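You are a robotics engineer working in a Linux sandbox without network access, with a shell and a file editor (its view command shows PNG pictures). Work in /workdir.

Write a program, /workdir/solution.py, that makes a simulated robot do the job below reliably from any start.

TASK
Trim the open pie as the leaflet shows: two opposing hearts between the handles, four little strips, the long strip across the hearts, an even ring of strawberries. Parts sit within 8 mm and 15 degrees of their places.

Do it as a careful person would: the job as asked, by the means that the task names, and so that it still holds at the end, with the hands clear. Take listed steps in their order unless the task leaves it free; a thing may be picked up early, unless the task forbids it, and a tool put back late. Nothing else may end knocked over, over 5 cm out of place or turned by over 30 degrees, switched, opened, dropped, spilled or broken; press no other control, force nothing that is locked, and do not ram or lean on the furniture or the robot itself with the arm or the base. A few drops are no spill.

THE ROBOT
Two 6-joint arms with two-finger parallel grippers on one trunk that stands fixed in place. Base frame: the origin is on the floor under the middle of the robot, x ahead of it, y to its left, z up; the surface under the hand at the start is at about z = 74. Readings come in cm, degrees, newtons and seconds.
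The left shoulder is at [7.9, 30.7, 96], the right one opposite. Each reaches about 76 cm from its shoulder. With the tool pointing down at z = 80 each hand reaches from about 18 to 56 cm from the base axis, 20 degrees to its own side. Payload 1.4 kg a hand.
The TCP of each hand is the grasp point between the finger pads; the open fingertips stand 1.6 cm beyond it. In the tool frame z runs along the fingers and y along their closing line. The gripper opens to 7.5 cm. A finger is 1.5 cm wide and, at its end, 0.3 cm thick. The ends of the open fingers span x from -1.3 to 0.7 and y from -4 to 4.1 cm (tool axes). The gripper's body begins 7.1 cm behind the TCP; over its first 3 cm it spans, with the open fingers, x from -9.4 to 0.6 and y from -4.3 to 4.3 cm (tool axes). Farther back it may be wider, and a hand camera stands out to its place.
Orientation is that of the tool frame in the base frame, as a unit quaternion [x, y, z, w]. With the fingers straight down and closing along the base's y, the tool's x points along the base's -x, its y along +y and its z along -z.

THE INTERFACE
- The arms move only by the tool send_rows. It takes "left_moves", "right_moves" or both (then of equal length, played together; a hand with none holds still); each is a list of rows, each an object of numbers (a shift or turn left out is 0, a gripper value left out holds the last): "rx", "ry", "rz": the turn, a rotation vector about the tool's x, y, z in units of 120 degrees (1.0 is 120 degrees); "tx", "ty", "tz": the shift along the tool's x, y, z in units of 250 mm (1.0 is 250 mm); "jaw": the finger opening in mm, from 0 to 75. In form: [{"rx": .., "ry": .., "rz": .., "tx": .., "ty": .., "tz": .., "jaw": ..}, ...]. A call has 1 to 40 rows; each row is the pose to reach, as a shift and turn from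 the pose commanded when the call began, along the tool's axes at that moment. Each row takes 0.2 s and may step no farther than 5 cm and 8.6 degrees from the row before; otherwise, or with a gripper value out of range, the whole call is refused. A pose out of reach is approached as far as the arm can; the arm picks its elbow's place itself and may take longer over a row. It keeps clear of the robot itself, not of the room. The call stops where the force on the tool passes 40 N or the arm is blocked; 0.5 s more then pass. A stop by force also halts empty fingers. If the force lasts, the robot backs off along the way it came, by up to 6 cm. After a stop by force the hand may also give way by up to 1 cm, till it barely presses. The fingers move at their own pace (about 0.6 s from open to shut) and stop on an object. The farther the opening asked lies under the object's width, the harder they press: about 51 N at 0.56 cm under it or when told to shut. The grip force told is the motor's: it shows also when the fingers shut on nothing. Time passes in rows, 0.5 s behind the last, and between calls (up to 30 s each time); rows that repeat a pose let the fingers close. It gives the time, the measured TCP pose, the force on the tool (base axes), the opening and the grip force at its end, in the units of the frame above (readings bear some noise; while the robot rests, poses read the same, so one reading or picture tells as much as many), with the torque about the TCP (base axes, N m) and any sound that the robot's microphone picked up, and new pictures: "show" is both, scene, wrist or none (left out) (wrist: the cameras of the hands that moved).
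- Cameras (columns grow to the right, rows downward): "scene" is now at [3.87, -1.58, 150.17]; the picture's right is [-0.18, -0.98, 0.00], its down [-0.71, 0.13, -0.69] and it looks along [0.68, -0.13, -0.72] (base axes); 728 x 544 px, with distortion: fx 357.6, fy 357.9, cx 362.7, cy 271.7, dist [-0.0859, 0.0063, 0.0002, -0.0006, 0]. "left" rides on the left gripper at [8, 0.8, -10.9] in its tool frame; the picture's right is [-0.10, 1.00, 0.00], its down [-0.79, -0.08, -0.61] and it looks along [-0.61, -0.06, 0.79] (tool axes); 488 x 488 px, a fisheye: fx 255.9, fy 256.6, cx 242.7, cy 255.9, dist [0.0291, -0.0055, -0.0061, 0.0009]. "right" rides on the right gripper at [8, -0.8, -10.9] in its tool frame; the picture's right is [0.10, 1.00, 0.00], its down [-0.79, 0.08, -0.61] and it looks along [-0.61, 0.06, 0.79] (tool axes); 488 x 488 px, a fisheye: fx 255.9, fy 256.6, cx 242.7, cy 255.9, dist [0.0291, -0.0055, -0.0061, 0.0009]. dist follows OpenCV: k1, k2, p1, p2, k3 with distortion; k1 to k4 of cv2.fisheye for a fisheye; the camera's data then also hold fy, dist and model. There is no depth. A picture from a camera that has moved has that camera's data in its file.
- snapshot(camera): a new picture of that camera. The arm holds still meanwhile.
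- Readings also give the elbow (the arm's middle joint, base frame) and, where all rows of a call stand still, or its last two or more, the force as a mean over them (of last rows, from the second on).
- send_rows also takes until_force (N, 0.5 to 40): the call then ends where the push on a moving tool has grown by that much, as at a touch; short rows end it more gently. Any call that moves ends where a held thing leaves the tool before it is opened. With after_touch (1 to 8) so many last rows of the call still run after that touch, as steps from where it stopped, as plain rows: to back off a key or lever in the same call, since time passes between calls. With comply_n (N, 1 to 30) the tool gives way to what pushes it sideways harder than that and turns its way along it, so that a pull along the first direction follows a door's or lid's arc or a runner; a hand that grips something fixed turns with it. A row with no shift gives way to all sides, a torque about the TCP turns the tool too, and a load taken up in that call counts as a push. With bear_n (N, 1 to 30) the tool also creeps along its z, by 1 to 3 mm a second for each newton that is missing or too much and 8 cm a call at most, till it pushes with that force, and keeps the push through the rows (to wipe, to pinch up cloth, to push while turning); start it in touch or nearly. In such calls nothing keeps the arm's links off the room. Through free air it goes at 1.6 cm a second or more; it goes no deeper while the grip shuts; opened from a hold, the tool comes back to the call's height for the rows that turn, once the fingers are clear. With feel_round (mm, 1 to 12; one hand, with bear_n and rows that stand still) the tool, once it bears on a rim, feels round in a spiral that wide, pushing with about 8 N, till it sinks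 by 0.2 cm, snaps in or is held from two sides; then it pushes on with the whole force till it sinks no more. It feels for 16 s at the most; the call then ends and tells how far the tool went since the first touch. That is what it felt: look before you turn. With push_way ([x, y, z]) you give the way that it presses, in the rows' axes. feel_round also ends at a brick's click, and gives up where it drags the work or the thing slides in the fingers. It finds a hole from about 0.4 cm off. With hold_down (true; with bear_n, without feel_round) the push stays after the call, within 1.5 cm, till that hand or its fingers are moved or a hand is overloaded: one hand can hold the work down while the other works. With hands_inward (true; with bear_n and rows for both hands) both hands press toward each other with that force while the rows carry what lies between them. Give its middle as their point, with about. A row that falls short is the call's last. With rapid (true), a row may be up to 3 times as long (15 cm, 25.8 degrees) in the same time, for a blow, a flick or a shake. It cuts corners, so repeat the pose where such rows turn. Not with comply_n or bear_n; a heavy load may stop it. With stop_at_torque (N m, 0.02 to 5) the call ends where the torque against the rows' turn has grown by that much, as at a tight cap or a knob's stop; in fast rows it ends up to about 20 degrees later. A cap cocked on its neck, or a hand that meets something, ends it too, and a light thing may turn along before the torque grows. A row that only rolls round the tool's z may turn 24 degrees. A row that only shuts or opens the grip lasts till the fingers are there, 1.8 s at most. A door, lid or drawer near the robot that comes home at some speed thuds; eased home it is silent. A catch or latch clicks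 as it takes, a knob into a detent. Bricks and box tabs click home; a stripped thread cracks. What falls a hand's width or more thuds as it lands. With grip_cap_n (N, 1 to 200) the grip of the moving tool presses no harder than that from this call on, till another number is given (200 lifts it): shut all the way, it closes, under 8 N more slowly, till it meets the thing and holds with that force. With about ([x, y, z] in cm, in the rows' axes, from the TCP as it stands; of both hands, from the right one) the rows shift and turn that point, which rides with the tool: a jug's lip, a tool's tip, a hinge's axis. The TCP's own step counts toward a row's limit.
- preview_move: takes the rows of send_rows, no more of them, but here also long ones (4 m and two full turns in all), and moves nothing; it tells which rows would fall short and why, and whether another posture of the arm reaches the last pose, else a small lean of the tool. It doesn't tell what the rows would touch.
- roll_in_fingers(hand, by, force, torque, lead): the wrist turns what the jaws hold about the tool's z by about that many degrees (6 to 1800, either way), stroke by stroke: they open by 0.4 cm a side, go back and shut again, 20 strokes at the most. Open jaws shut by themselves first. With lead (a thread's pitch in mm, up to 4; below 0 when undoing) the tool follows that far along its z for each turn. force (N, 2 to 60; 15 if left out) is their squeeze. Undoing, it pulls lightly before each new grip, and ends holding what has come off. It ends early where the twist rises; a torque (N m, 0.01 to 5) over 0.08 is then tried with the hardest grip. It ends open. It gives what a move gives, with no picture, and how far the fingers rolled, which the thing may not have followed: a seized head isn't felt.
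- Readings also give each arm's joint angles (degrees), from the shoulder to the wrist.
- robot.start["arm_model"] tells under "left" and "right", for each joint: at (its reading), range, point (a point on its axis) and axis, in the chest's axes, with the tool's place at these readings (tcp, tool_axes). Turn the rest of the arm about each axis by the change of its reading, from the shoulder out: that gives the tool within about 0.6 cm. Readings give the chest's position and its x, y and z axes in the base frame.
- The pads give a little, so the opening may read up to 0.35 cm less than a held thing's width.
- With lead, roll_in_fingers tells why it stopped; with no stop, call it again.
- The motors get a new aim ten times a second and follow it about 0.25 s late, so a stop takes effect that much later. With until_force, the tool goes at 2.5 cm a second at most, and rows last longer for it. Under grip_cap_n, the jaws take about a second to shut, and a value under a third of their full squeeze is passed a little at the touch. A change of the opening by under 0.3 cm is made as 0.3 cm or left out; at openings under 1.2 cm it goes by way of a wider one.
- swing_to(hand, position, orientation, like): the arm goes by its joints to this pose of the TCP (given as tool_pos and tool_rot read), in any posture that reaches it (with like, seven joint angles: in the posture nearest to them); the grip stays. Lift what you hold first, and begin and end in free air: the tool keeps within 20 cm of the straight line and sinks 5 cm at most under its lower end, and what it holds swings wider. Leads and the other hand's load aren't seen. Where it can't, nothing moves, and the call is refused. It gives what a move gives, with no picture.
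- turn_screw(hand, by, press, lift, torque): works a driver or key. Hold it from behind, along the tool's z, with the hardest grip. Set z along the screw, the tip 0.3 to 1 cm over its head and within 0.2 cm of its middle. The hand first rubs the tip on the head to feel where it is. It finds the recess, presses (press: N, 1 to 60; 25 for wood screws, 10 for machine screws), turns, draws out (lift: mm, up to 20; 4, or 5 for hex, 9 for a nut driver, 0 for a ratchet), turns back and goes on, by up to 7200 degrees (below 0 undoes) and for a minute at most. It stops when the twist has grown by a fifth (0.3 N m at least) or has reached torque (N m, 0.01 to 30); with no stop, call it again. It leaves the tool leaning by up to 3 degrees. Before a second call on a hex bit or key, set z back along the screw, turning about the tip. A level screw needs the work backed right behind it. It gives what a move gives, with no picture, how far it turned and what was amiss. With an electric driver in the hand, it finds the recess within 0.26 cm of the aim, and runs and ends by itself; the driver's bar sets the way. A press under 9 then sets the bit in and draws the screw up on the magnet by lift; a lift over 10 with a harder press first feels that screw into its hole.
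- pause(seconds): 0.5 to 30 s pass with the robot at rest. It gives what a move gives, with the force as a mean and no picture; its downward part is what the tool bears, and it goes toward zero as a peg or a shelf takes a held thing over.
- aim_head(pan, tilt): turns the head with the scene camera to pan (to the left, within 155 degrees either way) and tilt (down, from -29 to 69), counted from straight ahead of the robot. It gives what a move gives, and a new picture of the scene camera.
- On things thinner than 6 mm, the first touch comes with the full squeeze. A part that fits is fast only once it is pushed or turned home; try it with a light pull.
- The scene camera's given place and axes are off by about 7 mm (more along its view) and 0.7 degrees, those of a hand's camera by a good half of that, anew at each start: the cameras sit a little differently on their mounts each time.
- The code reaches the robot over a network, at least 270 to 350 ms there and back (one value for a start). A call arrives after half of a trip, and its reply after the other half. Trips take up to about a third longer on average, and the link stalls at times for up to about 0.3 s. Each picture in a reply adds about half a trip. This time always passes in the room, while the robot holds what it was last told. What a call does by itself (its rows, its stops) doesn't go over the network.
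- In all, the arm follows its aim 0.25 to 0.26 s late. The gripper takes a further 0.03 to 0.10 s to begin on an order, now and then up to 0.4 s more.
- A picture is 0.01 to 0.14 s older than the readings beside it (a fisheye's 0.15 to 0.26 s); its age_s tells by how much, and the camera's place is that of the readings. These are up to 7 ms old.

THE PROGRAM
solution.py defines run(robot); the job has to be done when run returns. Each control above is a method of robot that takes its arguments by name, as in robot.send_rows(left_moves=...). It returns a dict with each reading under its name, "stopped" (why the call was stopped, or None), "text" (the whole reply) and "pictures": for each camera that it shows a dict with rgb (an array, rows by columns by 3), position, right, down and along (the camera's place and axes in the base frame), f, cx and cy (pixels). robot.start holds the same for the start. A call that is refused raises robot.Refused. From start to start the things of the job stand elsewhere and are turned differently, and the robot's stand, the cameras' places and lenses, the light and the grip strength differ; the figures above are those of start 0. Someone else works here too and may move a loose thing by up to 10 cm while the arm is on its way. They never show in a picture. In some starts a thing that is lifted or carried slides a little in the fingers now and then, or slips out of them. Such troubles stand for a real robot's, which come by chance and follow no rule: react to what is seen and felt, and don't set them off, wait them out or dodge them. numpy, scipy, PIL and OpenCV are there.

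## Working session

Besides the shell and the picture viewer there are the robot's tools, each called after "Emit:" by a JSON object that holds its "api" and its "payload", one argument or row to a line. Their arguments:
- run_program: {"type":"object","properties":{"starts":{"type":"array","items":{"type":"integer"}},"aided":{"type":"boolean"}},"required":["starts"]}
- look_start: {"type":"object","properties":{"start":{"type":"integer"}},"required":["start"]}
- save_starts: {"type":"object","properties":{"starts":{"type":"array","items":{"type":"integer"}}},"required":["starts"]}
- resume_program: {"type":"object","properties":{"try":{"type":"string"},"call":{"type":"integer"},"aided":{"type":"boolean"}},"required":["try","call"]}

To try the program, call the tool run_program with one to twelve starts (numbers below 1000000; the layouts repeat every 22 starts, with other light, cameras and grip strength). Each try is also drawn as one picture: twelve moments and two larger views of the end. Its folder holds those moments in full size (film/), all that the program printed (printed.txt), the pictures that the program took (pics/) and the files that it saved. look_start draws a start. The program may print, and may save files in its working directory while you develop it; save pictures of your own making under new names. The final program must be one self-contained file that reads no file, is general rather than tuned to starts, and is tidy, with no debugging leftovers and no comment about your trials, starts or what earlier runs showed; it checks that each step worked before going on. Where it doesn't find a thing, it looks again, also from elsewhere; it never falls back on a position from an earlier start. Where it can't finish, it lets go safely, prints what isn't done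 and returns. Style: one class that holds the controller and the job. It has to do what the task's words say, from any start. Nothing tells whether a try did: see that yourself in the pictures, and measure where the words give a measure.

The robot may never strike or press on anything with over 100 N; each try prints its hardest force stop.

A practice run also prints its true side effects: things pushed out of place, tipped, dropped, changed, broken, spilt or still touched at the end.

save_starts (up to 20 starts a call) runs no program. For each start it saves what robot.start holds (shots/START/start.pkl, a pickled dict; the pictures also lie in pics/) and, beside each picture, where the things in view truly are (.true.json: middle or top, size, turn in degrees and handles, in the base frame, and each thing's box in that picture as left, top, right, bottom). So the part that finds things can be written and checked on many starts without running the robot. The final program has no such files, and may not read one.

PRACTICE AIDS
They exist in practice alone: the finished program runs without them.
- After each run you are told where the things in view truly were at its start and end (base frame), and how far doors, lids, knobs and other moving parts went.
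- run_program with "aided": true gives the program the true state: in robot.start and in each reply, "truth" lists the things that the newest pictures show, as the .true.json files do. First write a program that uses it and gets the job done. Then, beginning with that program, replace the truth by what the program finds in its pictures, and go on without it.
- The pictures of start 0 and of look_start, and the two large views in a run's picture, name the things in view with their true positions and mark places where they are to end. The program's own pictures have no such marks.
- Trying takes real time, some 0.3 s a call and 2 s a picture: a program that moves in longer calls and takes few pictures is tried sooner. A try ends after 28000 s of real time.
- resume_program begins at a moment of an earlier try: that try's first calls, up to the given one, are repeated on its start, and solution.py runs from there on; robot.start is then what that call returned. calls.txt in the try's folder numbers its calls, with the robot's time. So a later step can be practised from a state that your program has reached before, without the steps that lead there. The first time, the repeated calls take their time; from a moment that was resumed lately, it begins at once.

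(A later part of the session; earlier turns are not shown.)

```bash
cd /workdir; cat src/p2_see.py
```

```text
class PieTrimmer:
    def __init__(self, robot):
        self.robot, self.reading = robot, robot.start
        self.state, self.spread = np.zeros(0), np.zeros((0, 0))
        self.head = self.allot(HEAD_SPREAD)
        self.arms = {hand: self.new_arm(hand) for hand in HANDS}
        self.pie = self.new_thing("pie")
        self.parts = [self.new_thing(kind) for kind, *_ in DESIGN]
        self.tint, self.looks = {}, 0
        self.ground = np.full(MAP_SHAPE, TABLE, np.float32)
        self.table, self.clutter = np.ones(MAP_SHAPE, bool), np.zeros(MAP_SHAPE, bool)
        self.reserved = np.zeros(MAP_SHAPE, bool)

    # ---- What is known: the filter's state ----

    def allot(self, spread):
        slots = np.arange(len(spread)) + len(self.state)
        self.state = np.r_[self.state, np.zeros(len(spread))]
        self.spread = np.pad(self.spread, (0, len(spread)))
        self.spread[slots, slots] = np.square(spread)
        return slots

    def new_arm(self, hand):
        q = self.joints(hand)
        mount = inverse(shift(arm_base(hand)) @ forward(q)) @ self.told_pose(self.reading["pictures"][hand])
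        arm = Record(slots=self.allot(ARM_SPREAD), mount=mount, last_look=q, lean=0.0, command=q, in_step=False,
                     lag=FRICTION_LAG.copy(), sag=np.zeros(6), parked=False, held=None)
        self.state[arm.slots[SLACK]] = BACKLASH
        return arm

    def new_thing(self, kind):
        return Record(kind=kind, slots=self.allot(np.zeros(6)), origin=None, hand=None, seen=-1, lost=True,
                      place=None, setbacks=0)

    def joints(self, hand):
        angles, side = self.reading[hand + "_joint angles"], SIDE[hand]
        return np.array([-side * angles[0], angles[1], angles[3] - ELBOW_KINK, angles[4] + ELBOW_KINK,
                         -side * (angles[5] - 90), -side * angles[6]])

    def jaw(self, hand):
        return self.reading[hand + "_gripper_width"]

    def arm_errors(self, hand, state):
        """Where the arm's base truly is, and by how much its joints truly differ from their readings."""
        arm = self.arms[hand]
        errors = state[..., arm.slots]
        offset = errors[..., OFFSET] + errors[..., LOCAL]
        offset[..., 0] -= errors[..., SLACK] * arm.lean
        return shift(arm_base(hand)) @ rigid(errors[..., STAND]), offset

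    def tool_pose(self, hand, q=None, state=None):
        base, offset = self.arm_errors(hand, self.state if state is None else state)
        return base @ forward((self.joints(hand) if q is None else q) + offset)

    def joints_for(self, hand, pose):
        base, offset = self.arm_errors(hand, self.state)
        return backward(inverse(base) @ pose) - offset

    @staticmethod
    def told_pose(picture):
        pose = shift(picture["position"])
        left, _, right = np.linalg.svd(np.transpose([picture[axis] for axis in ("right", "down", "along")]))
        pose[:3, :3] = left @ right
        return pose

    def camera_pose(self, view, state=None):
        state = self.state if state is None else state
        if view.camera == "scene":
            return self.told_pose(view.lens) @ rigid(state[..., self.head])
        arm = self.arms[view.camera]
        return self.tool_pose(view.camera, state=state) @ arm.mount @ rigid(state[..., arm.slots[MOUNT]])

    def local_pose(self, thing, state=None):
        """A thing's pose in the room, or in the hand that holds it."""
        if thing.kind == "fingers":
            return thing.origin
        error = rigid((self.state if state is None else state)[..., thing.slots])
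        pose = error @ thing.origin
        pose[..., :3, 3] = error[..., :3, 3] + thing.origin[:3, 3]
        return pose

    def pose(self, thing, state=None):
        pose = self.local_pose(thing, state)
        return self.tool_pose(thing.hand, state=state) @ pose if thing.hand else pose

    def position(self, thing):
        return self.pose(thing)[:3, 3]

    def suppose(self, thing, pose, spread, hand=None):
        """Forget where the thing was, and take it to be about here."""
        thing.origin, thing.hand = pose, hand
        self.state[thing.slots] = self.spread[thing.slots] = self.spread[:, thing.slots] = 0
        self.spread[thing.slots, thing.slots] = np.square(spread)

    def suppose_resting(self, thing, spot, yaw, lying=False, spread=(1.5, 30.0)):
        floor, doubt = self.floor_under(thing, spot)
        pose = resting_pose(thing.kind, spot, floor, yaw, LYING_TILT * lying)
        rock = 0.02 if thing is self.pie else 0.3 + 10 * doubt
        spin = 0.0 if thing.kind == "berry" and not lying else spread[1]
        self.suppose(thing, pose, [spread[0], spread[0], doubt, rock, rock, spin])

    def floor_under(self, thing, spot):
        """The height of what a thing at this spot rests on, and how sure that is."""
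        if thing is self.pie:
            return TABLE, 0.02
        if self.on_pie(spot):
            under = [other for other in self.resting() if other is not thing and other.kind == "heart"
                     and thing.kind == "long strip" and length(self.position(other)[:2] - spot[:2]) < 5]
            return FILLING + PASTRY_THICKNESS * bool(under), 0.08
        around = self.ground[cells(spot[:2] + circle(1.5, 8))]
        if np.ptp(around) == 0:
            return float(around[0]), 0.04
        return (TABLE + BOARD) / 2, 0.4

    def on_pie(self, spot):
        return self.pie.origin is not None and length(spot[:2] - self.position(self.pie)[:2]) < 12.0

    def resting(self):
        return [part for part in self.parts if part.origin is not None and not part.hand]

    def is_lying(self, thing):
        return self.pose(thing)[Z, Z] < 0.8

    def yaw(self, thing, pose=None):
        pose = self.pose(thing) if pose is None else pose
        return bearing(pose[:3, Z] if thing.kind == "berry" and pose[Z, Z] < 0.8 else pose[:3, X])

    # ---- Seeing ----

    def make_view(self, camera, picture):
        """Turn a picture into colour fields, and mark what the hand itself hides."""
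        view = Record(camera=camera, lens=picture)
        image = cv2.GaussianBlur(np.asarray(picture["rgb"], np.float32), (0, 0), 0.8)
        view.hidden = np.ones(image.shape[:2], np.uint8)
        view.hidden[4:-4, 4:-4] = 0
        if camera != "scene":
            rows, columns = np.indices(view.hidden.shape)
            view.hidden[np.hypot(columns - picture["cx"], rows - picture["cy"]) > 1.08 * picture["f"]] = 1
        if camera not in self.tint:
            pixels = self.pixels(view, np.c_[(*combinations(np.arange(28, 76), np.arange(-70, 40)),
                                              np.full(48 * 110, TABLE))])
            colours = sample(image, pixels)[:, 0]
            grey = colours[(colours.min(1) > 50) & (np.ptp(colours, axis=1) < 0.22 * colours.max(1))]
            self.tint[camera] = np.median(grey / grey.mean(1, keepdims=True), 0) if len(grey) else np.ones(3)
        view.image = image / self.tint[camera].astype(np.float32)
        red, green, blue = np.moveaxis(view.image, -1, 0)
        redness = (red - green) / (red + green + 8)
        cream = np.clip(((green - blue) / (green + blue + 30) - 0.2 * np.maximum(redness, 0)) / 0.085, 0, 1)
        view.fields = {"red": np.clip(redness / 0.45, 0, 1), "cream": cream,
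                       "pale": np.clip((0.38 - redness) / 0.3, 0, 1), "filling": np.clip((redness - 0.12) / 0.4, 0, 1),
                       "blue": np.clip((blue - red) / (blue + red + 20) / 0.065, 0, 1),
                       "dark": -np.log(red + 12) / 0.7, "bright": np.log(red + 12) / 0.3}
        return view

    def pixels(self, view, points):
        return project(view.lens, apply(inverse(self.camera_pose(view)), points))

    def hide_hand(self, view):
        jaw, tool = self.jaw(view.camera), self.tool_pose(view.camera)
        for solid in (*fingers(FINGER_END, jaw), *fingers(FINGER_ROOT, jaw), PALM, MOTOR):
            fill_hull(view.hidden, self.pixels(view, apply(tool, solid)), 1, rim=3)

    def silhouettes(self, view, things, rim):
        mask = np.zeros_like(view.hidden)
        into_camera = inverse(self.camera_pose(view))
        for thing in things:
            points = apply(into_camera @ self.pose(thing), SHAPES[thing.kind])
            if unit(points.mean(0))[Z] > 0.1:
                fill_hull(mask, project(view.lens, points), 1, rim)
        return mask

    def edges_of(self, view, thing, eye):
        """The outlines of a thing that can be followed: points, normals, colour fields and model error."""
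        if thing.kind == "pie":
            return [(*filling_outline(eye), ["filling"], 0.08), (*handles_outline(eye), ["blue"], 0.06)]
        if thing.kind == "fingers":
            pairs = [outline(finger, eye, 70) for finger in fingers(FINGER_END, self.jaw(view.camera))]
            return [(points[points[:, Z] > -0.5], normals[points[:, Z] > -0.5], ["dark"], 0.03)
                    for points, normals in pairs]
        points, normals = outline(self.arms[thing.hand].held.shape if thing.hand else SHAPES[thing.kind], eye, 40)
        real = (thing.kind != "heart") | (abs(points[:, X]) > 0.9) | (points[:, Y] < 0)
        return [(points[real], normals[real], ["red", "bright"] if thing.kind == "berry" else ["pale", "cream"], 0.035)]

    def fit(self, view, thing):
        """Pull a thing's outline onto the edges in a view. Gives the filter's update and how well it fits."""
        camera_slots = self.head if view.camera == "scene" else self.arms[view.camera].slots
        slots = np.r_[camera_slots, thing.slots]
        prior = self.spread[np.ix_(slots, slots)]
        nudges = np.zeros((len(slots) + 1, len(self.state)))
        nudges[np.arange(len(slots)) + 1, slots] = 1e-3
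        others = [other for other in self.parts if other is not thing and not other.lost]
        covered = self.silhouettes(view, others, 2) | view.hidden
        behind_pie = covered | self.silhouettes(view, [self.pie] * (thing is not self.pie and not self.pie.lost), 2)
        change, reach, focal = np.zeros(len(slots)), None, view.lens["f"]
        result = Record(shown=0.0, misfit=1.0, surprise=0.0, gain=None)
        for rounds_left in range(12, 0, -1):
            states = self.state + nudges
            states[:, slots] += change
            poses = self.pose(thing, states)
            relative = inverse(self.camera_pose(view, states)) @ poses
            if unit(relative[0, :3, 3])[Z] < 0.2:
                return result
            found, total, shown = [], 0, 0
            for points, normals, fields, error in self.edges_of(view, thing, inverse(relative[0])[:3, 3]):
                if not len(points):
                    continue
                seen_at = apply(relative, points)
                normals = normals @ relative[0, :3, :3].T
                pixels = project(view.lens, seen_at[0])
                across = unit(project(view.lens, seen_at[0] + 0.01 * normals) - pixels)
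                scale = focal / length(seen_at[0])
                slope = 1e3 * np.einsum("nkj,kj->kn", seen_at[1:] - seen_at[0], normals) * scale[:, None]
                if reach is None:
                    reach = np.clip(2 + 2.5 * np.sqrt(np.sum(slope @ prior * slope, 1).mean()), 4, 70)
                offset, good = find_edges([view.fields[name] for name in fields], pixels, across, reach)
                low = apply(poses[0], points)[:, Z] < FILLING - 0.5
                free = [np.where(low, sample(behind_pie, at, 1)[:, 0], sample(covered, at, 1)[:, 0]) == 0
                        for at in (pixels, pixels + offset[:, None] * across)]
                total, shown = total + len(points), shown + free[0].sum()
                miss = np.sum(rays(view.lens, pixels + offset[:, None] * across) * normals, 1) * focal
                found.append(np.c_[miss, np.hypot(0.3, error * scale), slope][good & free[0] & free[1]])
            found = np.vstack(found)
            result.shown = shown / total
            if len(found) < 8:
                return Record(shown=result.shown, misfit=1.0, surprise=0.0, gain=None)
            miss, noise, slope = found[:, 0], found[:, 1], found[:, 2:]
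            weight = 1 / (1 + (miss / np.maximum(reach / 2, 2 * noise)) ** 2) ** 2 / noise ** 2
            weight *= min(1.0, (30 if thing is self.pie else 12) / shown)
            weights = np.diag(weight) - np.outer(weight, weight) / (weight.sum() + 4.0)
            information = slope.T @ weights @ slope
            solver = np.linalg.inv(np.eye(len(slots)) + information @ prior)
            gain = solver @ slope.T @ weights @ (miss + slope @ change)
            step, change = slope @ (prior @ gain - change), prior @ gain
            if reach <= 3 and (abs(step).max() < 0.3 or rounds_left == 1):
                break
            reach = max(3.0, min(0.65 * reach, 3.0 * 1.6 ** (rounds_left - 3)))
        miss = miss - step
        miss -= np.clip(np.median(miss), -1, 1)
        result.misfit = (np.minimum((miss / (3 * noise)) ** 2, 1).sum() + shown - len(miss)) / shown
        result.surprise, result.slots = gain @ prior @ gain, slots
        result.gain, result.shrink = gain, solver @ information
        return result

    def accept(self, thing, fit):
        link = self.spread[:, fit.slots]
        self.state += link @ fit.gain
        self.spread -= link @ fit.shrink @ link.T
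        self.spread = (self.spread + self.spread.T) / 2
        thing.seen, thing.lost = self.looks, False

    def try_guess(self, view, thing, guess):
        self.suppose_resting(thing, *guess, spread=(2.0, 12.0) if thing is self.pie else (0.6, 25.0))
        return self.fit(view, thing)

    def best_guess(self, view, thing, spot):
        """The resting pose (spot, yaw, lying) near a spot in which a thing fits a view best, and its misfit."""
        if thing.kind == "berry":
            guesses = [(spot, 0.0, False)] + [(spot, yaw, True) for yaw in range(0, 360, 45)]
        else:
            count = {"heart": 10, "little strip": 5, "long strip": 12, "pie": 12}[thing.kind]
            guesses = [(spot, yaw, False) for yaw in np.arange(count) * SYMMETRY[thing.kind] / count]
        before, scores = (self.state.copy(), self.spread.copy(), thing.origin), []
        for guess in guesses:
            fit = self.try_guess(view, thing, guess)
            scores.append(fit.misfit + 0.04 * guess[2] + (fit.shown < 0.45))
        self.state, self.spread, thing.origin = before
        return Record(guess=guesses[np.argmin(scores)], misfit=min(scores))

    def adopt(self, view, thing, guess):
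        before = None if thing.origin is None else self.pose(thing)
        fit = self.try_guess(view, thing, guess)
        if fit.gain is not None:
            self.accept(thing, fit)
        if thing is self.pie and before is not None:
            self.take_along(before)

    def take_along(self, before):
        """The pie has moved from this pose, and with it all that lies on it."""
        after = min(alike("pie", self.pose(self.pie)), key=lambda pose: -pose[:3, X] @ before[:3, X])
        self.pie.origin = self.pie.origin @ inverse(self.pose(self.pie)) @ after
        for part in self.resting():
            if length(self.position(part)[:2] - before[:2, 3]) < 12.0:
                self.suppose(part, after @ inverse(before) @ self.pose(part), [0.3, 0.3, 0.08, 1.0, 1.0, 2.0])

    def follow(self, view, thing):
        """Check a thing at the place where it is believed to be."""
        fit = self.fit(view, thing)
        good = fit.shown > 0.3 and fit.misfit < 0.45 and fit.surprise < 25
        near = length(self.position(thing) - self.camera_pose(view)[:3, 3]) < 36
        if near and fit.shown > 0.6 and (not good or thing.kind == "berry" and fit.misfit > 0.12):
            best = self.best_guess(view, thing, self.position(thing))
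            if best.misfit < (0.6 * fit.misfit if good else 0.3) and not self.is_taken(thing, best.guess[0]):
                return self.adopt(view, thing, best.guess)
        if good:
            self.accept(thing, fit)
        elif fit.shown > 0.6 and (near or view.camera == "scene") and (fit.misfit > 0.6 or fit.surprise > 25):
            thing.lost = True

    def follow_held(self, view, hand):
        """See how the thing sits in the fingers; it may have slid."""
        held = self.arms[hand].held
        for spread, misfit in ((SEATED, 0.25), (SLID, 0.3)):
            self.suppose(held.thing, held.seat, spread, hand)
            fit = self.fit(view, held.thing)
            if fit.misfit < misfit and fit.surprise < 12:
                self.accept(held.thing, fit)
                held.seat = self.local_pose(held.thing) if spread is SLID else held.seat
                return
        self.suppose(held.thing, held.seat, SEATED, hand)

    def is_taken(self, thing, spot):
        return any(other is not thing and other.kind == thing.kind and not other.lost
                   and length(self.position(other)[:2] - spot[:2]) < 1.5 for other in self.resting())

    def candidates(self, view, kind):
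        """Spots where a patch of the kind's colour and size shows that no known thing accounts for."""
        known = [thing for thing in self.parts if not thing.lost]
        known += [self.pie] * (kind == "berry" and not self.pie.lost)
        mask = view.fields["red" if kind in ("berry", "pie") else "cream"] > 0.55
        mask = (mask & (view.hidden == 0) & (self.silhouettes(view, known * (kind != "pie"), 2) == 0))
        mask = cv2.morphologyEx(mask.astype(np.uint8), cv2.MORPH_OPEN, disc(1))
        mask = cv2.morphologyEx(mask, cv2.MORPH_CLOSE, disc(1))
        count, labels, stats, middles = cv2.connectedComponentsWithStats(mask)
        least, most = {"heart": (7, 26), "little strip": (2, 9), "long strip": (6, 22),
                       "berry": (2.5, 24), "pie": (100, 480)}[kind]
        camera, spots = self.camera_pose(view), []
        for label in np.flatnonzero(stats[1:, cv2.CC_STAT_AREA] > 15) + 1:
            pixels = middles[label][None]
            if kind == "berry":
                depth = ndimage.gaussian_filter(ndimage.distance_transform_edt(labels == label), 1.0)
                tops = (depth == ndimage.maximum_filter(depth, 5)) & (depth > 0.7 * depth.max())
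                pixels = np.argwhere(tops)[:4, ::-1]
            for ray in rays(view.lens, pixels) @ camera[:3, :3].T:
                if ray[Z] > -0.2:
                    continue
                upper, lower = (camera[:3, 3] + ray * (height - camera[Z, 3]) / ray[Z]
                                for height in (FILLING + 0.4, BOARD + (0.9 if kind == "berry" else 0.4)))
                spot = upper if kind == "pie" or self.on_pie(upper) else lower
                area = stats[label, cv2.CC_STAT_AREA] * (length(spot - camera[:3, 3]) / view.lens["f"]) ** 2
                within_reach = min(length((spot - arm_base(hand))[:2]) for hand in HANDS) < 81
                if least < area < most and within_reach and self.table[cells(spot)] and not self.clutter[cells(spot)]:
                    spots.append(spot)
        return spots

    def discover(self, view, kind):
        """Give the lost things of a kind the unexplained patches that fit best."""
        lost = [thing for thing in (self.pie, *self.parts) if thing.kind == kind and thing.lost and not thing.hand]
        finds = [self.best_guess(view, lost[0], spot) for spot in (self.candidates(view, kind) if lost else [])]
        for find in sorted(finds, key=lambda find: find.misfit):
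            spot = find.guess[0]
            lost.sort(key=lambda thing: 15 if thing.origin is None else length(self.position(thing) - spot))
            if lost and find.misfit < 0.35 and not self.is_taken(lost[0], spot):
                self.adopt(view, lost.pop(0), find.guess)

    def study(self, view):
        """Bring everything that is known up to date with a view."""
        self.looks += 1
        if view.camera != "scene":
            arm, q = self.arms[view.camera], self.joints(view.camera)
            kept, slots = 0.93 * np.exp(-length(q - arm.last_look) / 50), arm.slots[LOCAL]
            arm.last_look = q
            self.state[slots] *= kept
            self.spread[slots] *= kept
            self.spread[:, slots] *= kept
            self.spread[slots, slots] += (1 - kept ** 2) * LOCAL_SPREAD ** 2
            if not arm.held:
                tips = Record(kind="fingers", slots=np.zeros(0, int), origin=np.eye(4), hand=view.camera)
                fit = self.fit(view, tips)
                if fit.misfit < 0.4:
                    self.accept(tips, fit)
            self.hide_hand(view)
            if arm.held:
                self.follow_held(view, view.camera)
        if self.pie.origin is not None:
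            self.follow(view, self.pie)
        self.discover(view, "pie")
        middle = self.camera_pose(view)[:3, 3]
        for thing in sorted(self.resting(), key=lambda part: length(self.position(part) - middle)):
            self.follow(view, thing)
        for kind in ("long strip", "heart", "little strip", "berry"):
            self.discover(view, kind)

    def map_table(self, view):
        """Map the table's top, the two boards on it, and whatever else stands there."""
        rows, columns = np.indices(MAP_SHAPE).reshape(2, -1)
        points = np.c_[np.c_[rows, columns] * CELL + MAP_CORNER, np.full(len(rows), (TABLE + BOARD) / 2)]
        pixels = self.pixels(view, points).reshape(MAP_SHAPE + (2,))
        image = np.log(cv2.GaussianBlur(view.image, (0, 0), 1.2) + 10)
        rough = np.hypot(cv2.Sobel(image, -1, 1, 0), cv2.Sobel(image, -1, 0, 1)).max(2) / 8
        plain = (rough < 0.022) & (np.ptp(image, axis=2) < 0.17) & (view.hidden == 0)
        self.ground[:], accounted = TABLE, np.zeros(MAP_SHAPE, np.uint8)
        for field, is_red in ((plain, False), (view.fields["red"] > 0.6, True)):
            mask = cv2.morphologyEx(sample(field.astype(np.uint8), pixels), cv2.MORPH_OPEN, disc(2 if is_red else 6))
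            _, labels, stats, _ = cv2.connectedComponentsWithStats(mask, connectivity=4)
            areas = stats[1:, cv2.CC_STAT_AREA] * CELL ** 2
            for label in np.argsort(-areas)[:np.sum(areas > 200)] + 1:
                patch = np.argwhere(labels == label)[:, ::-1].astype(np.int32)
                middle, sides, angle = cv2.minAreaRect(patch)
                if not is_red and label == np.argmax(areas) + 1:
                    table = np.zeros(MAP_SHAPE, np.uint8)
                    fill_hull(table, patch, 1)
                    self.table, accounted = table > 0, accounted | (labels == label)
                elif max(sides) * CELL < 30 and self.table[int(middle[1]), int(middle[0])]:
                    fill_hull(accounted, patch, 1, rim=int(6 / CELL) if is_red else int(2 / CELL))
                    if cv2.contourArea(cv2.convexHull(patch)) > 0.87 * np.prod(sides):
                        rim = 0.0 if is_red else 1.4 / CELL
                        fill_hull(self.ground, cv2.boxPoints((middle, np.add(sides, rim), angle)), BOARD)
        unknown = (self.table & (accounted == 0)).astype(np.uint8)
        self.clutter = cv2.morphologyEx(unknown, cv2.MORPH_OPEN, disc(5.5 / CELL)) > 0
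```

```bash
cd /workdir; cat src/p4_plan.py; cat dev/xgrip.py; cat dev/devlog.py; cat dev/build.py; cat dev/lg.sh; ls; ls runs* | head -50
```

```text
    # ---- Planning ----

    def heights(self, without=(), only=None):
        """Maps of how high things stand, each grown by one of the MARGINS."""
        heights = np.where(self.clutter, np.float32(CLUTTER), self.ground) if only is None else 0 * self.ground
        if only is None and self.pie.origin is not None:
            pie = self.pose(self.pie)
            for shape, top in ((HANDLE_SHAPES[0], HANDLE), (HANDLE_SHAPES[1], HANDLE), (SHAPES["pie"], CRUST),
                               (revolved([(0.0, 11.4)], 48), CRUST - 0.4), (revolved([(0.0, 11.0)], 48), FILLING)):
                draw(heights, apply(pie, shape), top)
        parts = [part for part in (self.resting() if only is None else only) if part not in without and not part.lost]
        for points in sorted((apply(self.pose(part), SHAPES[part.kind]) for part in parts), key=lambda p: p[:, Z].max()):
            draw(heights, points, points[:, Z].max())
        return [cv2.dilate(heights, disc(margin / CELL)) for margin in MARGINS]

    def awkwardness(self, hand, tools):
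        """A cost for each tool pose, from the joints' nearness to their ends; infinite if out of reach."""
        q = self.joints_for(hand, tools)
        room = np.minimum(q - JOINT_LOW, JOINT_HIGH - q)
        room[..., 2] = np.minimum(room[..., 2], q[..., 2] + self.arm_errors(hand, self.state)[1][2] - STRAIGHTEST - 0.1)
        tilt = np.degrees(np.arccos(np.clip(-tools[..., Z, Z], -1, 1)))
        costs = 1.5 * np.sum(np.maximum(1 - room / JOINT_COMFORT, 0) ** 2, -1) + (tilt / 45) ** 2 + (q[..., 5] / 180) ** 2
        return np.where(room.min(-1) > 0, costs, np.inf)

    def pose_costs(self, hand, tools, jaw, maps):
        """How hard it is for the hand to come down to each of these poses; infinite where it can't."""
        costs = self.awkwardness(hand, tools)
        able = np.isfinite(costs)
        if able.any():
            ends, body = (apply(tools[able], points) for points in hand_points(jaw))
            blocked = (clearance(ends, maps[0]) < -0.1) | (clearance(body, maps[2]) < 0.25)
            tight = (0.7 * (clearance(ends, maps[1]) < -0.1) + 0.2 * (clearance(ends, maps[2]) < -0.1)
                     + np.maximum(1.5 - clearance(body, maps[2]), 0))
            above = self.awkwardness(hand, raised(tools[able], HOVER))
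            costs[able] = np.where(blocked, np.inf, np.maximum(costs[able], above) + tight)
        return costs

    def hold_costs(self, hand, holds, poses, maps):
        """The cost of each hold for each of a thing's poses."""
        return np.array([hold.cost + self.pose_costs(hand, poses @ hold.tool, hold.jaw, maps) for hold in holds])

    def free_spots(self, thing, lean):
        """Poses in which a thing could be put down for a while: by spot, by turn, and all those alike."""
        taken = self.heights(without=[thing])[0] > BOARD + 0.1
        edges = cv2.morphologyEx(self.ground, cv2.MORPH_GRADIENT, disc(1)) > 0
        room = CELL * ndimage.distance_transform_edt(self.table & ~taken & ~self.reserved)
        level = CELL * ndimage.distance_transform_edt(~edges)
        size = length(SHAPES[thing.kind][:, :2]).max()
        spots = np.c_[tuple(combinations(np.arange(31.0, 62.0, 3.5), np.arange(-58.0, 45.0, 3.5)))]
        spots = spots[(room[cells(spots)] > size + 2.8) & (level[cells(spots)] > size + 1.0)]
        spots = spots[np.argsort(length(spots - self.position(thing)[:2]))][::len(spots) // 60 + 1]
        yaws = np.arange(0, 360 if lean else SYMMETRY[thing.kind], 15.0)
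        poses = np.array([resting_pose(thing.kind, spot, self.ground[cells(spot)], yaws, lean) for spot in spots])
        poses = poses.reshape(-1, 4, 4)
        return poses[:, None] if lean else alike(thing.kind, poses)

    def plan(self, thing, goals, relay=False):
        """The best move that brings a thing to one of the goals or, with relay, to a spot on the way there."""
        lying = thing.kind == "berry" and self.is_lying(thing)
        holds, maps = holds_for(thing.kind, lying), self.heights(without=[thing])
        starts, ends = alike(thing.kind, self.pose(thing)), goals[None]
        take = {hand: self.hold_costs(hand, holds, starts, maps) for hand in HANDS}
        if relay:
            ends = self.free_spots(thing, LYING_TILT * lying)
        put = {hand: np.full((len(holds),) + ends.shape[:2], np.inf) for hand in HANDS}
        onward = np.full(len(ends), np.inf if relay else 0.0)
        for hand in HANDS if ends.size and goals.size else ():
            finish = self.hold_costs(hand, holds, goals, maps).min(1) if relay else np.full(len(holds), np.inf)
            useful = np.flatnonzero(np.isfinite(np.minimum(take[hand].min(1), finish)))
            if len(useful):
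                put[hand][useful] = self.hold_costs(hand, [holds[k] for k in useful], ends, maps)
            onward = np.minimum(onward, (put[hand].min(2) + finish[:, None]).min(0) + RELAY_COST)
        best, carry = None, 0.015 * length(ends[..., :3, 3] - self.position(thing))
        for hand in HANDS if ends.size else ():
            costs = take[hand].min(1)[:, None, None] + put[hand] + onward[:, None] + carry
            k, end, like = np.unravel_index(np.argmin(costs), costs.shape)
            if np.isfinite(costs[k, end, like]) and (best is None or costs[k, end, like] < best.cost):
                best = Record(thing=thing, hand=hand, hold=holds[k], start=starts[np.argmin(take[hand][k])],
                              goal=ends[end, like], cost=costs[k, end, like] + thing.setbacks)
        return best

    def best_move(self, things, goals_of):
        """The easiest move that brings one of the things to its goals, or nearer to them."""
        moves = [self.plan(thing, goals_of(thing)) for thing in things]
        cheapest = min((move.cost for move in moves if move), default=np.inf)
        for thing in sorted(things, key=lambda thing: thing.setbacks) if cheapest > RELAY_COST + 2 else ():
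            moves.append(self.plan(thing, goals_of(thing), relay=True))
            if moves[-1]:
                break
        return min(filter(None, moves), key=lambda move: move.cost, default=None)

    def move_aside(self, things):
        """The easiest move that takes one of the things to a free spot."""
        def spots(thing):
            return self.free_spots(thing, LYING_TILT * (thing.kind == "berry" and self.is_lying(thing))).reshape(-1, 4, 4)

        moves = (self.plan(thing, spots(thing)) for thing in sorted(things, key=lambda thing: thing.setbacks))
        return next(filter(None, moves), None)


class Dev(Dev):
    def G(self, hand, rows, cap):
        t = self.reading['t']
        self.call('send_rows', **{hand + '_moves': [{'jaw': 10.0 * j} for j in rows]}, show='none', grip_cap_n=cap)
        self.note_arrival(hand, self.arms[hand].command, np.zeros(6))
        return '%.2f/%.1f%s' % (self.jaw(hand), self.grip_force(hand), '!' * bool(self.reading['stopped']))

    def fetch_pie(self):
        seed = int(abs(self.robot.start['left_tool_pos'][0]) * 100)
        hand = 'right'
        berries = sorted([p for p in self.resting() if p.kind == 'berry' and not self.is_lying(p)], key=lambda p: length(self.position(p) - arm_base('right')))[:4]
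        for i, thing in enumerate([p for p in self.resting() if p.kind != 'berry'] + berries):
            holds = [h for h in holds_for(thing.kind, False) if h.width in (4.23, 1.4, 1.1, 2.7)]
            starts, maps = alike(thing.kind, self.pose(thing)), self.heights([thing])
            hand = self.nearer_hand(self.position(thing))
            costs = self.hold_costs(hand, holds, starts, maps)
            k, s = np.unravel_index(np.argmin(costs), costs.shape)
            if not np.isfinite(costs[k, s]):
                continue
            hold, start = holds[k], starts[s]
            target = lambda: max(alike(thing.kind, self.pose(thing)), key=lambda pose: np.sum(pose[:3, :3] * start[:3, :3])) @ hold.tool
            try:
                self.make_way_for(hand)
                self.travel(hand, self.joints_for(hand, raised(target(), HOVER)), jaw=hold.jaw, look=True)
                self.come_down(hand, target, 2.5 if thing.kind == "berry" else 1.5)
                w = hold.width
                M = {4.23: [('cap', 1), ('cap', 2), ('cap', 3.2), ('pos', 0.25)], 2.7: [('cap', 1), ('cap', 2), ('cap', 3.5), ('cap', 1)],
                     1.4: [('pos', 0.16), ('pos1', 0.16), ('pos', 0.12), ('cap', 1)], 1.1: [('pos', 0.16), ('pos', 0.13)]}[w]
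                m, v = M[(seed + i) % len(M)]
                out = []
                for rep in range(11):
                    if m == 'cap':
                        o = self.G(hand, [0.0], v)
                    elif m == 'pos':
                        self.G(hand, [w - v + 0.36], 200)
                        o = self.G(hand, [w - v], 200)
                    else:
                        o = self.G(hand, [w - v + 0.72, w - v + 0.36, w - v + 0.36, w - v], 200)
                    if rep < 2:
                        here = self.tool_pose(hand)
                        try:
                            self.reach(hand, raised(here, 2.5))
                        except Trouble:
                            o += 'SLIP'
                        self.settle(hand, here)
                    else:
                        self.call('send_rows', **{hand + '_moves': [{}] * 3}, show='none')
                    out.append('%s~%.2f/%.1f' % (o, self.jaw(hand), self.grip_force(hand)))
                    self.G(hand, [hold.jaw], 200)
                self.say('GRIP', '%s%s' % (m, v), self.name(thing), '%.0f,%.0f' % tuple(self.position(thing)[:2]), hand[0], *out)
                self.rise(hand, look=True)
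            except Trouble as e:
                print('Trouble', e)
                self.recover(hand)
        raise Trouble('stop')


def run(robot):
    import contextlib
    with open('log.txt', 'w') as f, contextlib.redirect_stdout(f):
        Dev(robot).run()


import pickle, time, traceback, os
LIMIT, SEARCHES = 1500, 2
np.set_printoptions(precision=2, suppress=True, linewidth=200)
NAME = {'thick pastry heart': 'heart', 'little pastry strip': 'little strip', 'long pastry strip': 'long strip', 'hulled strawberry': 'berry', 'open strawberry pie': 'pie'}


def plain(x):
    if isinstance(x, Record):
        return {'__rec__': id(x), **{k: plain(v) for k, v in x.__dict__.items()}}
    if isinstance(x, dict):
        return {k: plain(v) for k, v in x.items()}
    if isinstance(x, list):
        return [plain(v) for v in x]
    return x


class Dev(PieTrimmer):
    n = 0
    stage = ''
    maps = None

    def say(self, *a):
        print('%3d %5.1f' % (self.n, self.reading['t']), *a, flush=True)

    def name(self, t):
        return 'pie' if t is self.pie else '%s%d' % (t.kind.replace(' ', '_'), self.parts.index(t))

    def call(self, control, **a):
        self.n += 1
        if self.reading['t'] > LIMIT:
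            raise TimeoutError('dev time limit')
        super().call(control, **a)
        self.calls = getattr(self, 'calls', [])
        self.calls.append(dict(n=self.n, control=control, stage=self.stage, cmd={h: self.arms[h].command.copy() for h in HANDS}, hands=[h for h in HANDS if h + '_moves' in a],
                               r={k: v for k, v in self.reading.items() if k != 'pictures'}))
        if self.reading['stopped']:
            self.say('STOPPED', self.reading['stopped'])

    def dump(self, name):
        d = {k: v for k, v in self.__dict__.items() if k not in ('robot', 'calls', 'ground', 'table', 'clutter', 'reserved', 'maps')}
        d['reading'] = dict(self.reading, pictures={c: {k: v for k, v in p.items() if k != 'rgb'} for c, p in self.reading['pictures'].items()})
        d['maps'] = [cv2.imencode('.png', m.astype(np.uint8))[1] for m in (self.ground > 74.1, self.table, self.clutter, self.reserved)]
        pickle.dump(plain(d), open(name, 'wb'))

    def study(self, view):
        self.dump('s%03d_%s.pkl' % (self.n, view.camera))
        before = [t.lost for t in (self.pie, *self.parts)]
        cam = self.camera_pose(view)
        t0 = time.process_time()
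        super().study(view)
        now = self.camera_pose(view)
        ch = [('-' if t.lost else '+') + self.name(t) for t, b in zip((self.pie, *self.parts), before) if t.lost != b]
        held = view.camera != 'scene' and self.arms[view.camera].held
        self.say('   look', view.camera, self.stage, '%.1fs' % (time.process_time() - t0), 'cam', unrigid(inverse(cam) @ now), 'seen', sum(t.seen == self.looks for t in self.parts), 'pie' * (self.pie.seen == self.looks), *ch,
                 *(('held', held.thing.seen == self.looks, self.state[held.thing.slots]) if held else ()))

    def truth_of(self, t):
        T = [x for x in self.reading.get('truth') or [] if NAME.get(x['name']) == t.kind]
        if T:
            x = min(T, key=lambda x: length(self.position(t)[:2] - x['centre'][:2]))
            return 'true %s yaw %s tilt %s' % (x['centre'], x['yaw'], x['tilt'])
        return ''

    def reach(self, hand, pose, **o):
        super().reach(hand, pose, **o)
        if VERBOSE:
            self.say('      reach err', self.tool_pose(hand)[:3, 3] - pose[:3, 3], unrigid(inverse(pose) @ self.tool_pose(hand))[3:], 'F', self.reading[hand + '_ft_force'])

    def settle(self, hand, pose):
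        super().settle(hand, pose)
        self.say('     settled', self.tool_pose(hand)[:3, 3] - pose[:3, 3])

    def set_jaw(self, hand, *jaw, **o):
        super().set_jaw(hand, *jaw, **o)
        self.say('     jaw' if jaw[0] <= jaw[-1] else '     grip', round(jaw[-1], 2), self.jaw(hand), self.reading[hand + '_grip_force'])

    def pick(self, m):
        tool = m.start @ m.hold.tool
        tilt = lambda p: np.degrees(np.arccos(-p[2, 2]))
        self.say('PICK', self.name(m.thing), m.hand, 'cost %.1f' % m.cost, 'at', m.start[:3, 3], 'lying' * int(m.start[2, 2] < .8), 'to', m.goal[:3, 3], 'tilt %.0f/%.0f' % (tilt(tool), tilt(m.goal @ m.hold.tool)), 'w', m.hold.width, 'jaw %.1f' % m.hold.jaw, 'q', self.joints_for(m.hand, tool).round())
        self.stage = 'pick'
        super().pick(m)

    def put(self, hand, goal):
        t = self.arms[hand].held.thing
        self.stage = 'put'
        super().put(hand, goal)
        i = min((i for i, d in enumerate(DESIGN) if d[0] == t.kind), key=lambda i: self.miss(t, i)[0])
        self.say('PUT', self.name(t), 'seen' if t.seen == self.looks else 'LOST' if t.lost else 'UNSEEN', self.position(t), 'yaw %.0f' % self.yaw(t), 'lying' * int(self.is_lying(t)), 'off', self.position(t) - goal[:3, 3], 'miss %d %.2f %.0f' % (i, *self.miss(t, i)) if self.is_on_pie(t) else '', self.truth_of(t))
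        self.stage = ''

    def slide_pie(self, d):
        self.say('SLIDE', d, self.position(self.pie), self.yaw(self.pie))
        self.stage = 'slide'
        super().slide_pie(d)
        self.stage = ''
        self.say('SLID', self.position(self.pie), self.yaw(self.pie), self.pie.lost, self.truth_of(self.pie))

    def send(self, paths, **o):
        super().send(paths, **o)
        if o.get('pushes'):
            self.say('      loaded', *[(self.tool_pose(h)[:3, 3], (self.arms[h].command - self.joints(h)).round(1), o['pushes'][h].round(1)) for h in paths])

    def search(self, kind):
        self.say('SEARCH', kind)
        self.searches = getattr(self, 'searches', 0) + 1
        if self.searches > SEARCHES:
            raise TimeoutError('dev search limit')
        super().search(kind)

    def world(self):
        for t in (self.pie, *self.parts):
            self.say('  ', self.name(t), 'LOST' * t.lost, *((self.position(t), 'yaw %.0f' % self.yaw(t), 'lying' * int(self.is_lying(t)), t.place, '%.2f %.0f' % self.miss(t, t.place) if t.place is not None else '') if t.origin is not None else ()))

    def get_bearings(self):
        super().get_bearings()
        self.world()
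        self.dump('world.pkl')
        if STOP == 'bearings':
            raise Trouble('stop')

    def fetch_pie(self):
        super().fetch_pie()
        if STOP == 'fetch':
            raise Trouble('stop')

    def run(self):
        t0 = time.time()
        try:
            super().run()
        except Exception:
            print(traceback.format_exc())
        self.world()
        self.dump('end.pkl')
        pickle.dump(self.calls, open('calls.pkl', 'wb'))
        print('real %.0f s, cpu %.0f s' % (time.time() - t0, time.process_time()))


def run(robot):
    import contextlib, sys
    with open('log.txt', 'w') as f, contextlib.redirect_stdout(f):
        Dev(robot).run()
    L = open('log.txt').read().splitlines()
    print('\n'.join(x[:110] for x in L if x.startswith(('Trouble', 'Not done', 'The pie', 'real', 'Traceback')))[-900:])
import sys,glob
core=''.join(open(f).read() for f in sorted(glob.glob('/workdir/src/p?_*.py')))
mode=sys.argv[1] if len(sys.argv)>1 else 'dev'
if mode!='final':
    core+='\nVERBOSE, STOP = %r, %r\n'%('v' in sys.argv[2:],mode)+open('/workdir/dev/devlog.py').read()
if mode.startswith('x'):
    core+=open('/workdir/dev/%s.py'%mode).read()
compile(core,'solution.py','exec')
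open('/workdir/solution.py','w').write(core); print(mode,len(core.splitlines()),'lines')
#!/bin/bash
# lg.sh RUN [pattern] : short log
f=$(ls -d /workdir/runs/*$1 | tail -1)/log.txt
grep -E "${2:-PICK|PUT|Trouble|SEARCH|SLID| grip |Not done|The pie}" $f | sed 's/array//g; s/  */ /g; s/\[ /[/g; s/ \]/]/g; s/; the commanded pose is now the measured one//' | cut -c1-${3:-170}
dev
pics
runs
shots
solution.py
src
start0
tmp
002_start1
004_start8
005_start8
006_start8
007_start8
008_start0
009_start0
010_start13
011_start20
011_start8
011_start9
012_start0
013_start0
014_start1
014_start2
015_start0
015_start3
016_start0
016_start1
016_start3
016_start5
017_start0
017_start1
017_start3
017_start5
018_start0
018_start1
018_start2
018_start3
018_start4
018_start6
019_start0
019_start1
019_start2
019_start3
019_start4
019_start6
019_start7
019_start9
```

```bash
cd /workdir; grep " B " tmp/g.txt | cut -c1-220; head -3 tmp/g.txt; wc -l tmp/g.txt
```

```text
s0 cap1 B 38,-33r: 258/48 258/49 258/51 258/48 258/45 258/51~241/48 255/12 255/07 241/100~224/49 231/28 235/16
s0 cap1 B 50,-51r: 262/29 269/14 262/25 258/39 258/31 265/18 269/21 262/24 269/25 262/23 265/11
s1 cap1 B 37,-34r: 259/45 262/40 262/26 266/19 262/35 262/25 266/18 262/40 262/28 266/20 262/39
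s1 cap1 B 39,-48r: 266/23 248/149~255/50 262/37 262/24 262/22 262/25 262/25 262/23 262/17 262/21 262/33
s2 cap1 B 35,-23r: 259/47 259/51 245/65 254/32 259/18 254/35 259/25 254/36 259/27 254/38 259/20
s2 cap1 B 46,-9r: 264/46 264/49 269/31 264/38 269/28 266/39 264/47 266/31 264/44 269/24 264/46
s3 cap1 B 28,-30r: 258/37 254/48 254/52 259/27 264/15 259/26 258/44 254/55 259/20 258/38 256/50
s3 cap1 B 51,-46r: 278/06~253/55 374/15~224/59 386/13 266/18 266/10 261/25 262/15 259/24 262/28 264/16 266/09
s4 cap1 B 38,-64r: 228/196~230/48 235/37 238/24 228/49 228/50 228/48 228/51 230/36 228/34 226/48 226/45
s4 cap1 B 40,-26r: 264/19 259/32 262/22 264/20 266/14 266/11 259/34 254/54 266/11 250/48 259/29
s6 cap1 B 31,-38r: 257/35 255/51 260/26 255/31 255/48 260/27 255/35 255/44 260/28 255/39 260/25
s6 cap1 B 49,-54r: 265/28 260/38 260/48 260/51 257/49 265/28 260/42 260/50 265/27 268/13 257/57~242/50
s7 cap1 B 43,-51r: 260/39 260/45 240/46 242/48 238/182~240/43 235/196~235/40 238/43 231/49 235/40 235/37 231/51
s7 cap1 B 59,-61r: 260/44 275/12 268/17 264/29 268/21 264/29 268/23 264/30 266/23 260/36 264/27
s9 cap1 B 38,-20r: 260/46 260/52 264/28 264/25 264/15 264/23 264/20 264/21 267/11 260/31 264/21
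s9 cap1 B 38,-58r: 254/71~260/57 251/55 267/15 260/33 264/19 264/09 260/36 264/27 264/18 260/32 257/44
s0 cap2 B 30,-32r: 258/42 262/25 262/23 262/24 262/12 265/17 262/22 262/26 258/30 258/37 258/32
s1 cap2 B 38,-27r: 262/56 262/49 262/54 266/31 262/38 266/27 262/45 266/28 262/44 262/32 266/29
s2 cap2 B 41,-29r: 259/59 259/53 259/60 266/36 264/41 266/28 264/39 266/28 264/45 262/48 266/34
s3 cap2 B 35,-39r: 256/58 258/60 258/59 262/28 264/15 259/29 262/22 266/19 262/25 266/18 250/121~246/64
s4 cap2 B 37,-45r: 257/43 262/29 259/33 264/23 264/22 266/16 259/34 262/23 264/20 264/28 264/20
s6 cap2 B 34,-18r: 265/28 260/37 265/28 257/52 263/36 265/23 263/32 265/23 257/53 263/28 260/41
s7 cap2 B 69,-52r: 260/30 255/37 255/45 260/22 257/33 255/46 260/21 257/35 255/37 260/29 257/32
s9 cap2 B 41,-29r: 260/41 264/23 264/44 260/43 260/51 257/49 257/50 257/56 257/53 257/55 257/51
s0 cap3.5 B 36,-21r: 248/117~255/52 252/70 258/35 258/47 255/48 255/46 262/35 258/35 262/22 258/31 258/37
s1 cap3.5 B 42,-33r: 266/42 269/22 266/39 266/30 262/46 269/26 266/40 269/21 262/37 266/24 262/35
s2 cap3.5 B 45,-39r: 259/61 264/33 259/136~252/66 257/109~257/52 264/29 259/40 266/23 264/31 247/118~250/66 262/20 242/105~247/67
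s3 cap3.5 B 38,-48r: 258/56 259/58 267/25 264/30 266/22 259/42 262/27 266/23 259/35 264/22 250/131~256/56
s4 cap3.5 B 44,-19r: 259/29 262/22 250/51 247/35 245/126~240/49 240/46 240/60 238/58 235/84 238/63 238/63
s6 cap3.5 B 41,-20r: 268/24 257/48 257/50 257/50 263/32 260/43 260/47 260/45 257/50 257/51 257/49
s7 cap3.5 B 33,-52r: 257/44 257/43 264/22 260/34 257/36 257/47 255/50 262/33 260/30 257/46 262/25
s9 cap3.5 B 41,-40r: 260/61 260/54 264/37 267/24 264/33 267/25 264/39 264/39 242/147~251/64 245/127~251/59 251/64
s0 cap1 B 38,-33r: 258/48 258/49 258/51 258/48 258/45 258/51~241/48 255/12 255/07 241/100~224/49 231/28 235/16
s0 cap1 B 50,-51r: 262/29 269/14 262/25 258/39 258/31 265/18 269/21 262/24 269/25 262/23 265/11
s1 cap1 B 37,-34r: 259/45 262/40 262/26 266/19 262/35 262/25 266/18 262/40 262/28 266/20 262/39
85 tmp/g.txt
```

```bash
cd /workdir; grep -v " B " tmp/g.txt | cut -c1-200; cat dev/gf.py
```

```text
s7 cap1 H 57,23l: 392/55 418/16 429/08~356/03 418/08 418/12 411/08 411/11 414/20 416/15 418/14 418/12
s1 cap2 H 55,27l: 430/14SLIP~000/163 000/44 000/125 000/38 000/49 000/204 000/33 000/137 000/191 000/01 000/231
s2 cap2 H 57,43l: 372/54 406/15 372/25 413/10~372/39 415/12~372/47 413/11~406/16 418/13~374/43 379/61 403/33 415/18 418/14
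s3 cap2 H 56,26l: 400/45 408/14 403/19 416/13~374/44 408/15 395/74~386/27 414/131~374/47 395/89~384/37 395/93~382/35 373/73 400/09~371/50
s4 cap2 H 63,16l: 408/130~370/46 410/14~367/48 413/111~384/33 408/12~365/54 408/12~401/20 372/166~350/63 389/96~377/25 389/53~382/27 370/63 382/75~372/31 396/121~379/22
s6 cap2 H 59,37l: 411/18 408/16 385/71~380/45 413/12 416/14 419/15 419/11~351/63 413/16 416/16 419/14 419/15
s9 cap2 H 62,16l: 412/11 406/16 409/12 412/13~372/52 415/12~378/37 412/19~381/45 412/12 375/67~344/66 388/15 384/20 388/15
s0 cap3.2 H 56,26l: 388/70~381/44 405/84~381/43 391/83~381/44 405/111~384/40 364/113~360/67 388/80~381/35 405/98~381/39 391/77~381/44 377/64 405/120~388/44 401/106~388/37
s1 cap3.2 H 53,23l: 403/108~381/38 388/39 374/73~367/52 403/107~378/42 399/96~385/32 395/96~381/29 392/78~381/29 388/57~385/31 406/93~381/33 381/84~371/47 388/85~381/42
s2 cap3.2 H 54,33l: 389/95~377/36 396/86~384/31 386/41 391/68~384/31 391/72~384/36 386/51 384/40 386/65~379/36 389/93~379/36 389/48 386/42
s3 cap3.2 H 59,34l: 387/76~381/35 392/98~381/34 387/80~379/41 390/113~378/37 390/109~378/35 387/38 392/127~374/41 390/74~382/34 394/117~373/42 390/72~382/36 384/42
s4 cap3.2 H 64,26l: 391/107~377/30 394/76~384/28 410/118~382/28 403/104~382/41 389/87~379/31 406/18 403/105~384/28 398/107~382/24 396/113~382/27 403/90~382/29 362/120~348/70
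s6 cap3.2 H 60,27l: 385/71~380/44 403/103~382/46 387/72~382/46 374/65 393/74~385/33 377/168~346/61 385/123~369/36 377/85~369/42 380/95~369/43 382/106~369/44 377/81~369/43
s9 cap3.2 H 63,25l: 372/107~363/73 406/112~381/36 391/94~381/45 406/97~384/48 394/99~384/44 397/166~375/54 397/98~388/43 391/61 394/74~388/44 397/119~369/73 415/143~388/46
s0 pos0.25 H 54,19l: 398/00! 388/25! 398/15 384/25! 398/12 388/23! 384/16! 398/12 388/23! 388/16! 391/20!
s7 pos0.25 H 60,30l: 396/24! 394/21! 389/31! 396/21! 398/14! 403/17 387/28! 403/19 387/26! 403/16 387/21!
s1 pos0.13 L 59,11l: 094/32 094/41 094/31 094/26 098/27! 101/22 101/00 101/01 101/01 101/00 101/00
s2 pos0.13 L 45,28l: 101/22 101/01 101/08 103/08 091/12 098/06 101/13 101/06 103/01 091/22 098/01
s3 pos0.13 L 50,21l: 099/26 125/01~091/19 125/01~094/13 091/21 101/00 102/04 070/146~101/05 094/01 090/00 099/00 099/01
s4 pos0.13 L 56,4l: 096/31 096/24! 098/25! 098/17 098/01 098/01 098/00 096/00 091/08 101/00 101/01
s6 pos0.13 L 55,18l: 101/22 075/130~096/14 091/18 101/01 101/01 101/00 101/02 101/01 099/03 099/00 099/02
s7 pos0.13 L 52,11l: 125/02~097/20 092/17 123/01~095/10 073/133~101/00 099/00 097/11 095/12 073/136~101/01 099/00 097/11 092/14
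s9 pos0.13 L 58,11l: 096/01 096/00 090/00 099/01 096/00 093/01 102/01 102/01 102/00 102/01 102/00
s0 pos0.16 L 48,12l: 095/48! 095/46! 095/39 099/37 126/01~095/20 092/27 102/01 102/11 088/24 099/08 068/150~099/01
s0 cap1 ls 47,27l: 129/25 218/06~000/01 000/340 136/15 218/10 248/11 133/17 136/22 133/18 136/14 133/19
s1 cap1 ls 49,26l: 126/24 129/20 129/17 133/12 133/16 133/12 136/09 136/03 123/33 126/18 129/11
s2 cap1 ls 45,39l: 139/15 130/15 132/13 134/12 139/17 125/24 139/24 125/24 130/18 134/20 139/19
s3 cap1 ls 50,35l: 134/07 130/19 222/09 253/10 130/26 134/20 158/10 162/07 253/14 138/08 189/07
s4 cap1 ls 54,21l: 132/17 134/15 137/06~096/110 055/58 041/532~058/56 043/521~058/50 043/528~055/53 058/61 043/538~058/54 041/530~058/62 041/524~055/53
s6 cap1 ls 52,39l: 125/31 122/43 127/21 133/14 135/19 130/22 133/17 135/19 135/11 130/21 133/18
s7 cap1 ls 49,17l: 134/11 134/08 130/24 132/17 136/20 130/22 132/17 134/18 136/14 130/19 134/22
s9 cap1 ls 53,29l: 130/20 124/35 130/23 133/15 127/29 124/36 130/24 124/36 130/19 133/15 127/24
s0 pos0.12 ls 45,22l: 133/22 119/52 133/19 116/65 133/16 116/63 126/00 126/02 126/08 122/02 122/01
s2 pos0.12 ls 44,35l: 132/00 132/02 132/00 132/04 130/03 132/07 132/02 132/02 134/10 125/03 127/11
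s3 pos0.12 ls 45,27l: 128/01 128/00 128/01 128/00 128/01 128/00 128/00 128/01 128/01 128/01 128/01
s4 pos0.12 ls 53,9l: 130/25 118/41 130/15 115/49 130/21! 125/01 125/01 125/01 125/01 125/00 125/00
s6 pos0.12 ls 50,32l: 130/27! 133/15 127/26 130/21 117/61 130/21 117/74 130/18 117/61 130/20 117/66
s7 pos0.12 ls 49,30l: 117/54 130/20 125/00 123/01 132/00 132/01 130/01 128/01 125/00 123/00 132/00
s9 pos0.12 ls 54,15l: 130/20! 130/19 118/63 130/19 118/71 130/20 118/61 130/09 118/61 130/14 118/60
s0 pos0.16 ls 45,18l: 126/32 119/60! 116/65 116/66 116/66 116/70! 116/75 119/55 116/57 116/73 116/60
s2 pos0.16 ls 48,44l: 125/27! 115/54 115/61 127/01! 127/00 127/01 127/01 127/00 127/00 127/01 127/01
s3 pos0.16 ls 52,24l: 125/32! 115/62 114/69 126/01 126/01 125/00 123/00 122/00 120/00 118/02 128/01
s4 pos0.16 ls 55,28l: 115/58 127/07! 127/01 127/00 125/00 125/00 125/01 122/01 120/01 122/05 120/00
s6 pos0.16 ls 50,30l: 127/32 117/67! 117/72 117/73 117/65! 117/77 117/62! 117/68! 117/62 117/63 117/69
s7 pos0.16 ls 47,21l: 128/21 117/58 117/60 117/56 117/70 117/61 117/51 117/59 114/63 121/14! 121/01
s9 pos0.16 ls 54,10l: 127/00 127/00 127/00 127/01 127/04 127/00 127/01 127/01 127/01 127/00 124/00
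s1 pos10.16 ls 51,17l: 129/21 115/59 115/60! 115/66 115/77 126/17 115/67 115/79 126/16 115/63 112/70
s2 pos10.16 ls 49,48l: 115/52 115/64 127/00! 120/00 122/00 122/01 122/01 125/01 125/00 125/00 125/01
s3 pos10.16 ls 52,39l: 115/58 115/62! 115/67! 126/01 130/01 118/00 118/01 118/01 128/00 128/01 128/02
s4 pos10.16 ls 54,21l: 125/27! 115/52 115/61 127/15 115/56 115/60 127/01! 127/01 127/00 127/00 127/00
s6 pos10.16 ls 51,23l: 117/73 117/71 117/73 117/72 117/76 117/72 117/73 117/74 117/76 117/74! 125/33
s7 pos10.16 ls 50,35l: 125/28! 114/75 128/22 125/31! 084/231~121/01 121/01 121/00 121/00 121/00 121/00 121/00
s9 pos10.16 ls 53,20l: 115/75! 115/78! 115/69 115/77 115/76 115/70 127/31 118/76 115/69 115/70 115/75
import pickle,sys,glob
for tag in sys.argv[1:]:
    C=pickle.load(open(sorted(glob.glob('/workdir/runs/*'+tag))[-1]+'/calls.pkl','rb'))
    for h in ('left','right'):
        seq=[]
        for c in C+[None]:
            if c and c['r'][h+'_grip_force']>0.4 and c['r'][h+'_gripper_width']>0.15: seq.append((c['n'],c['r'][h+'_gripper_width'],c['r'][h+'_grip_force']))
            elif seq: print(tag,h[0],seq[0][0],' '.join('%.2f/%.1f'%s[1:] for s in seq[:8])); seq=[]
```

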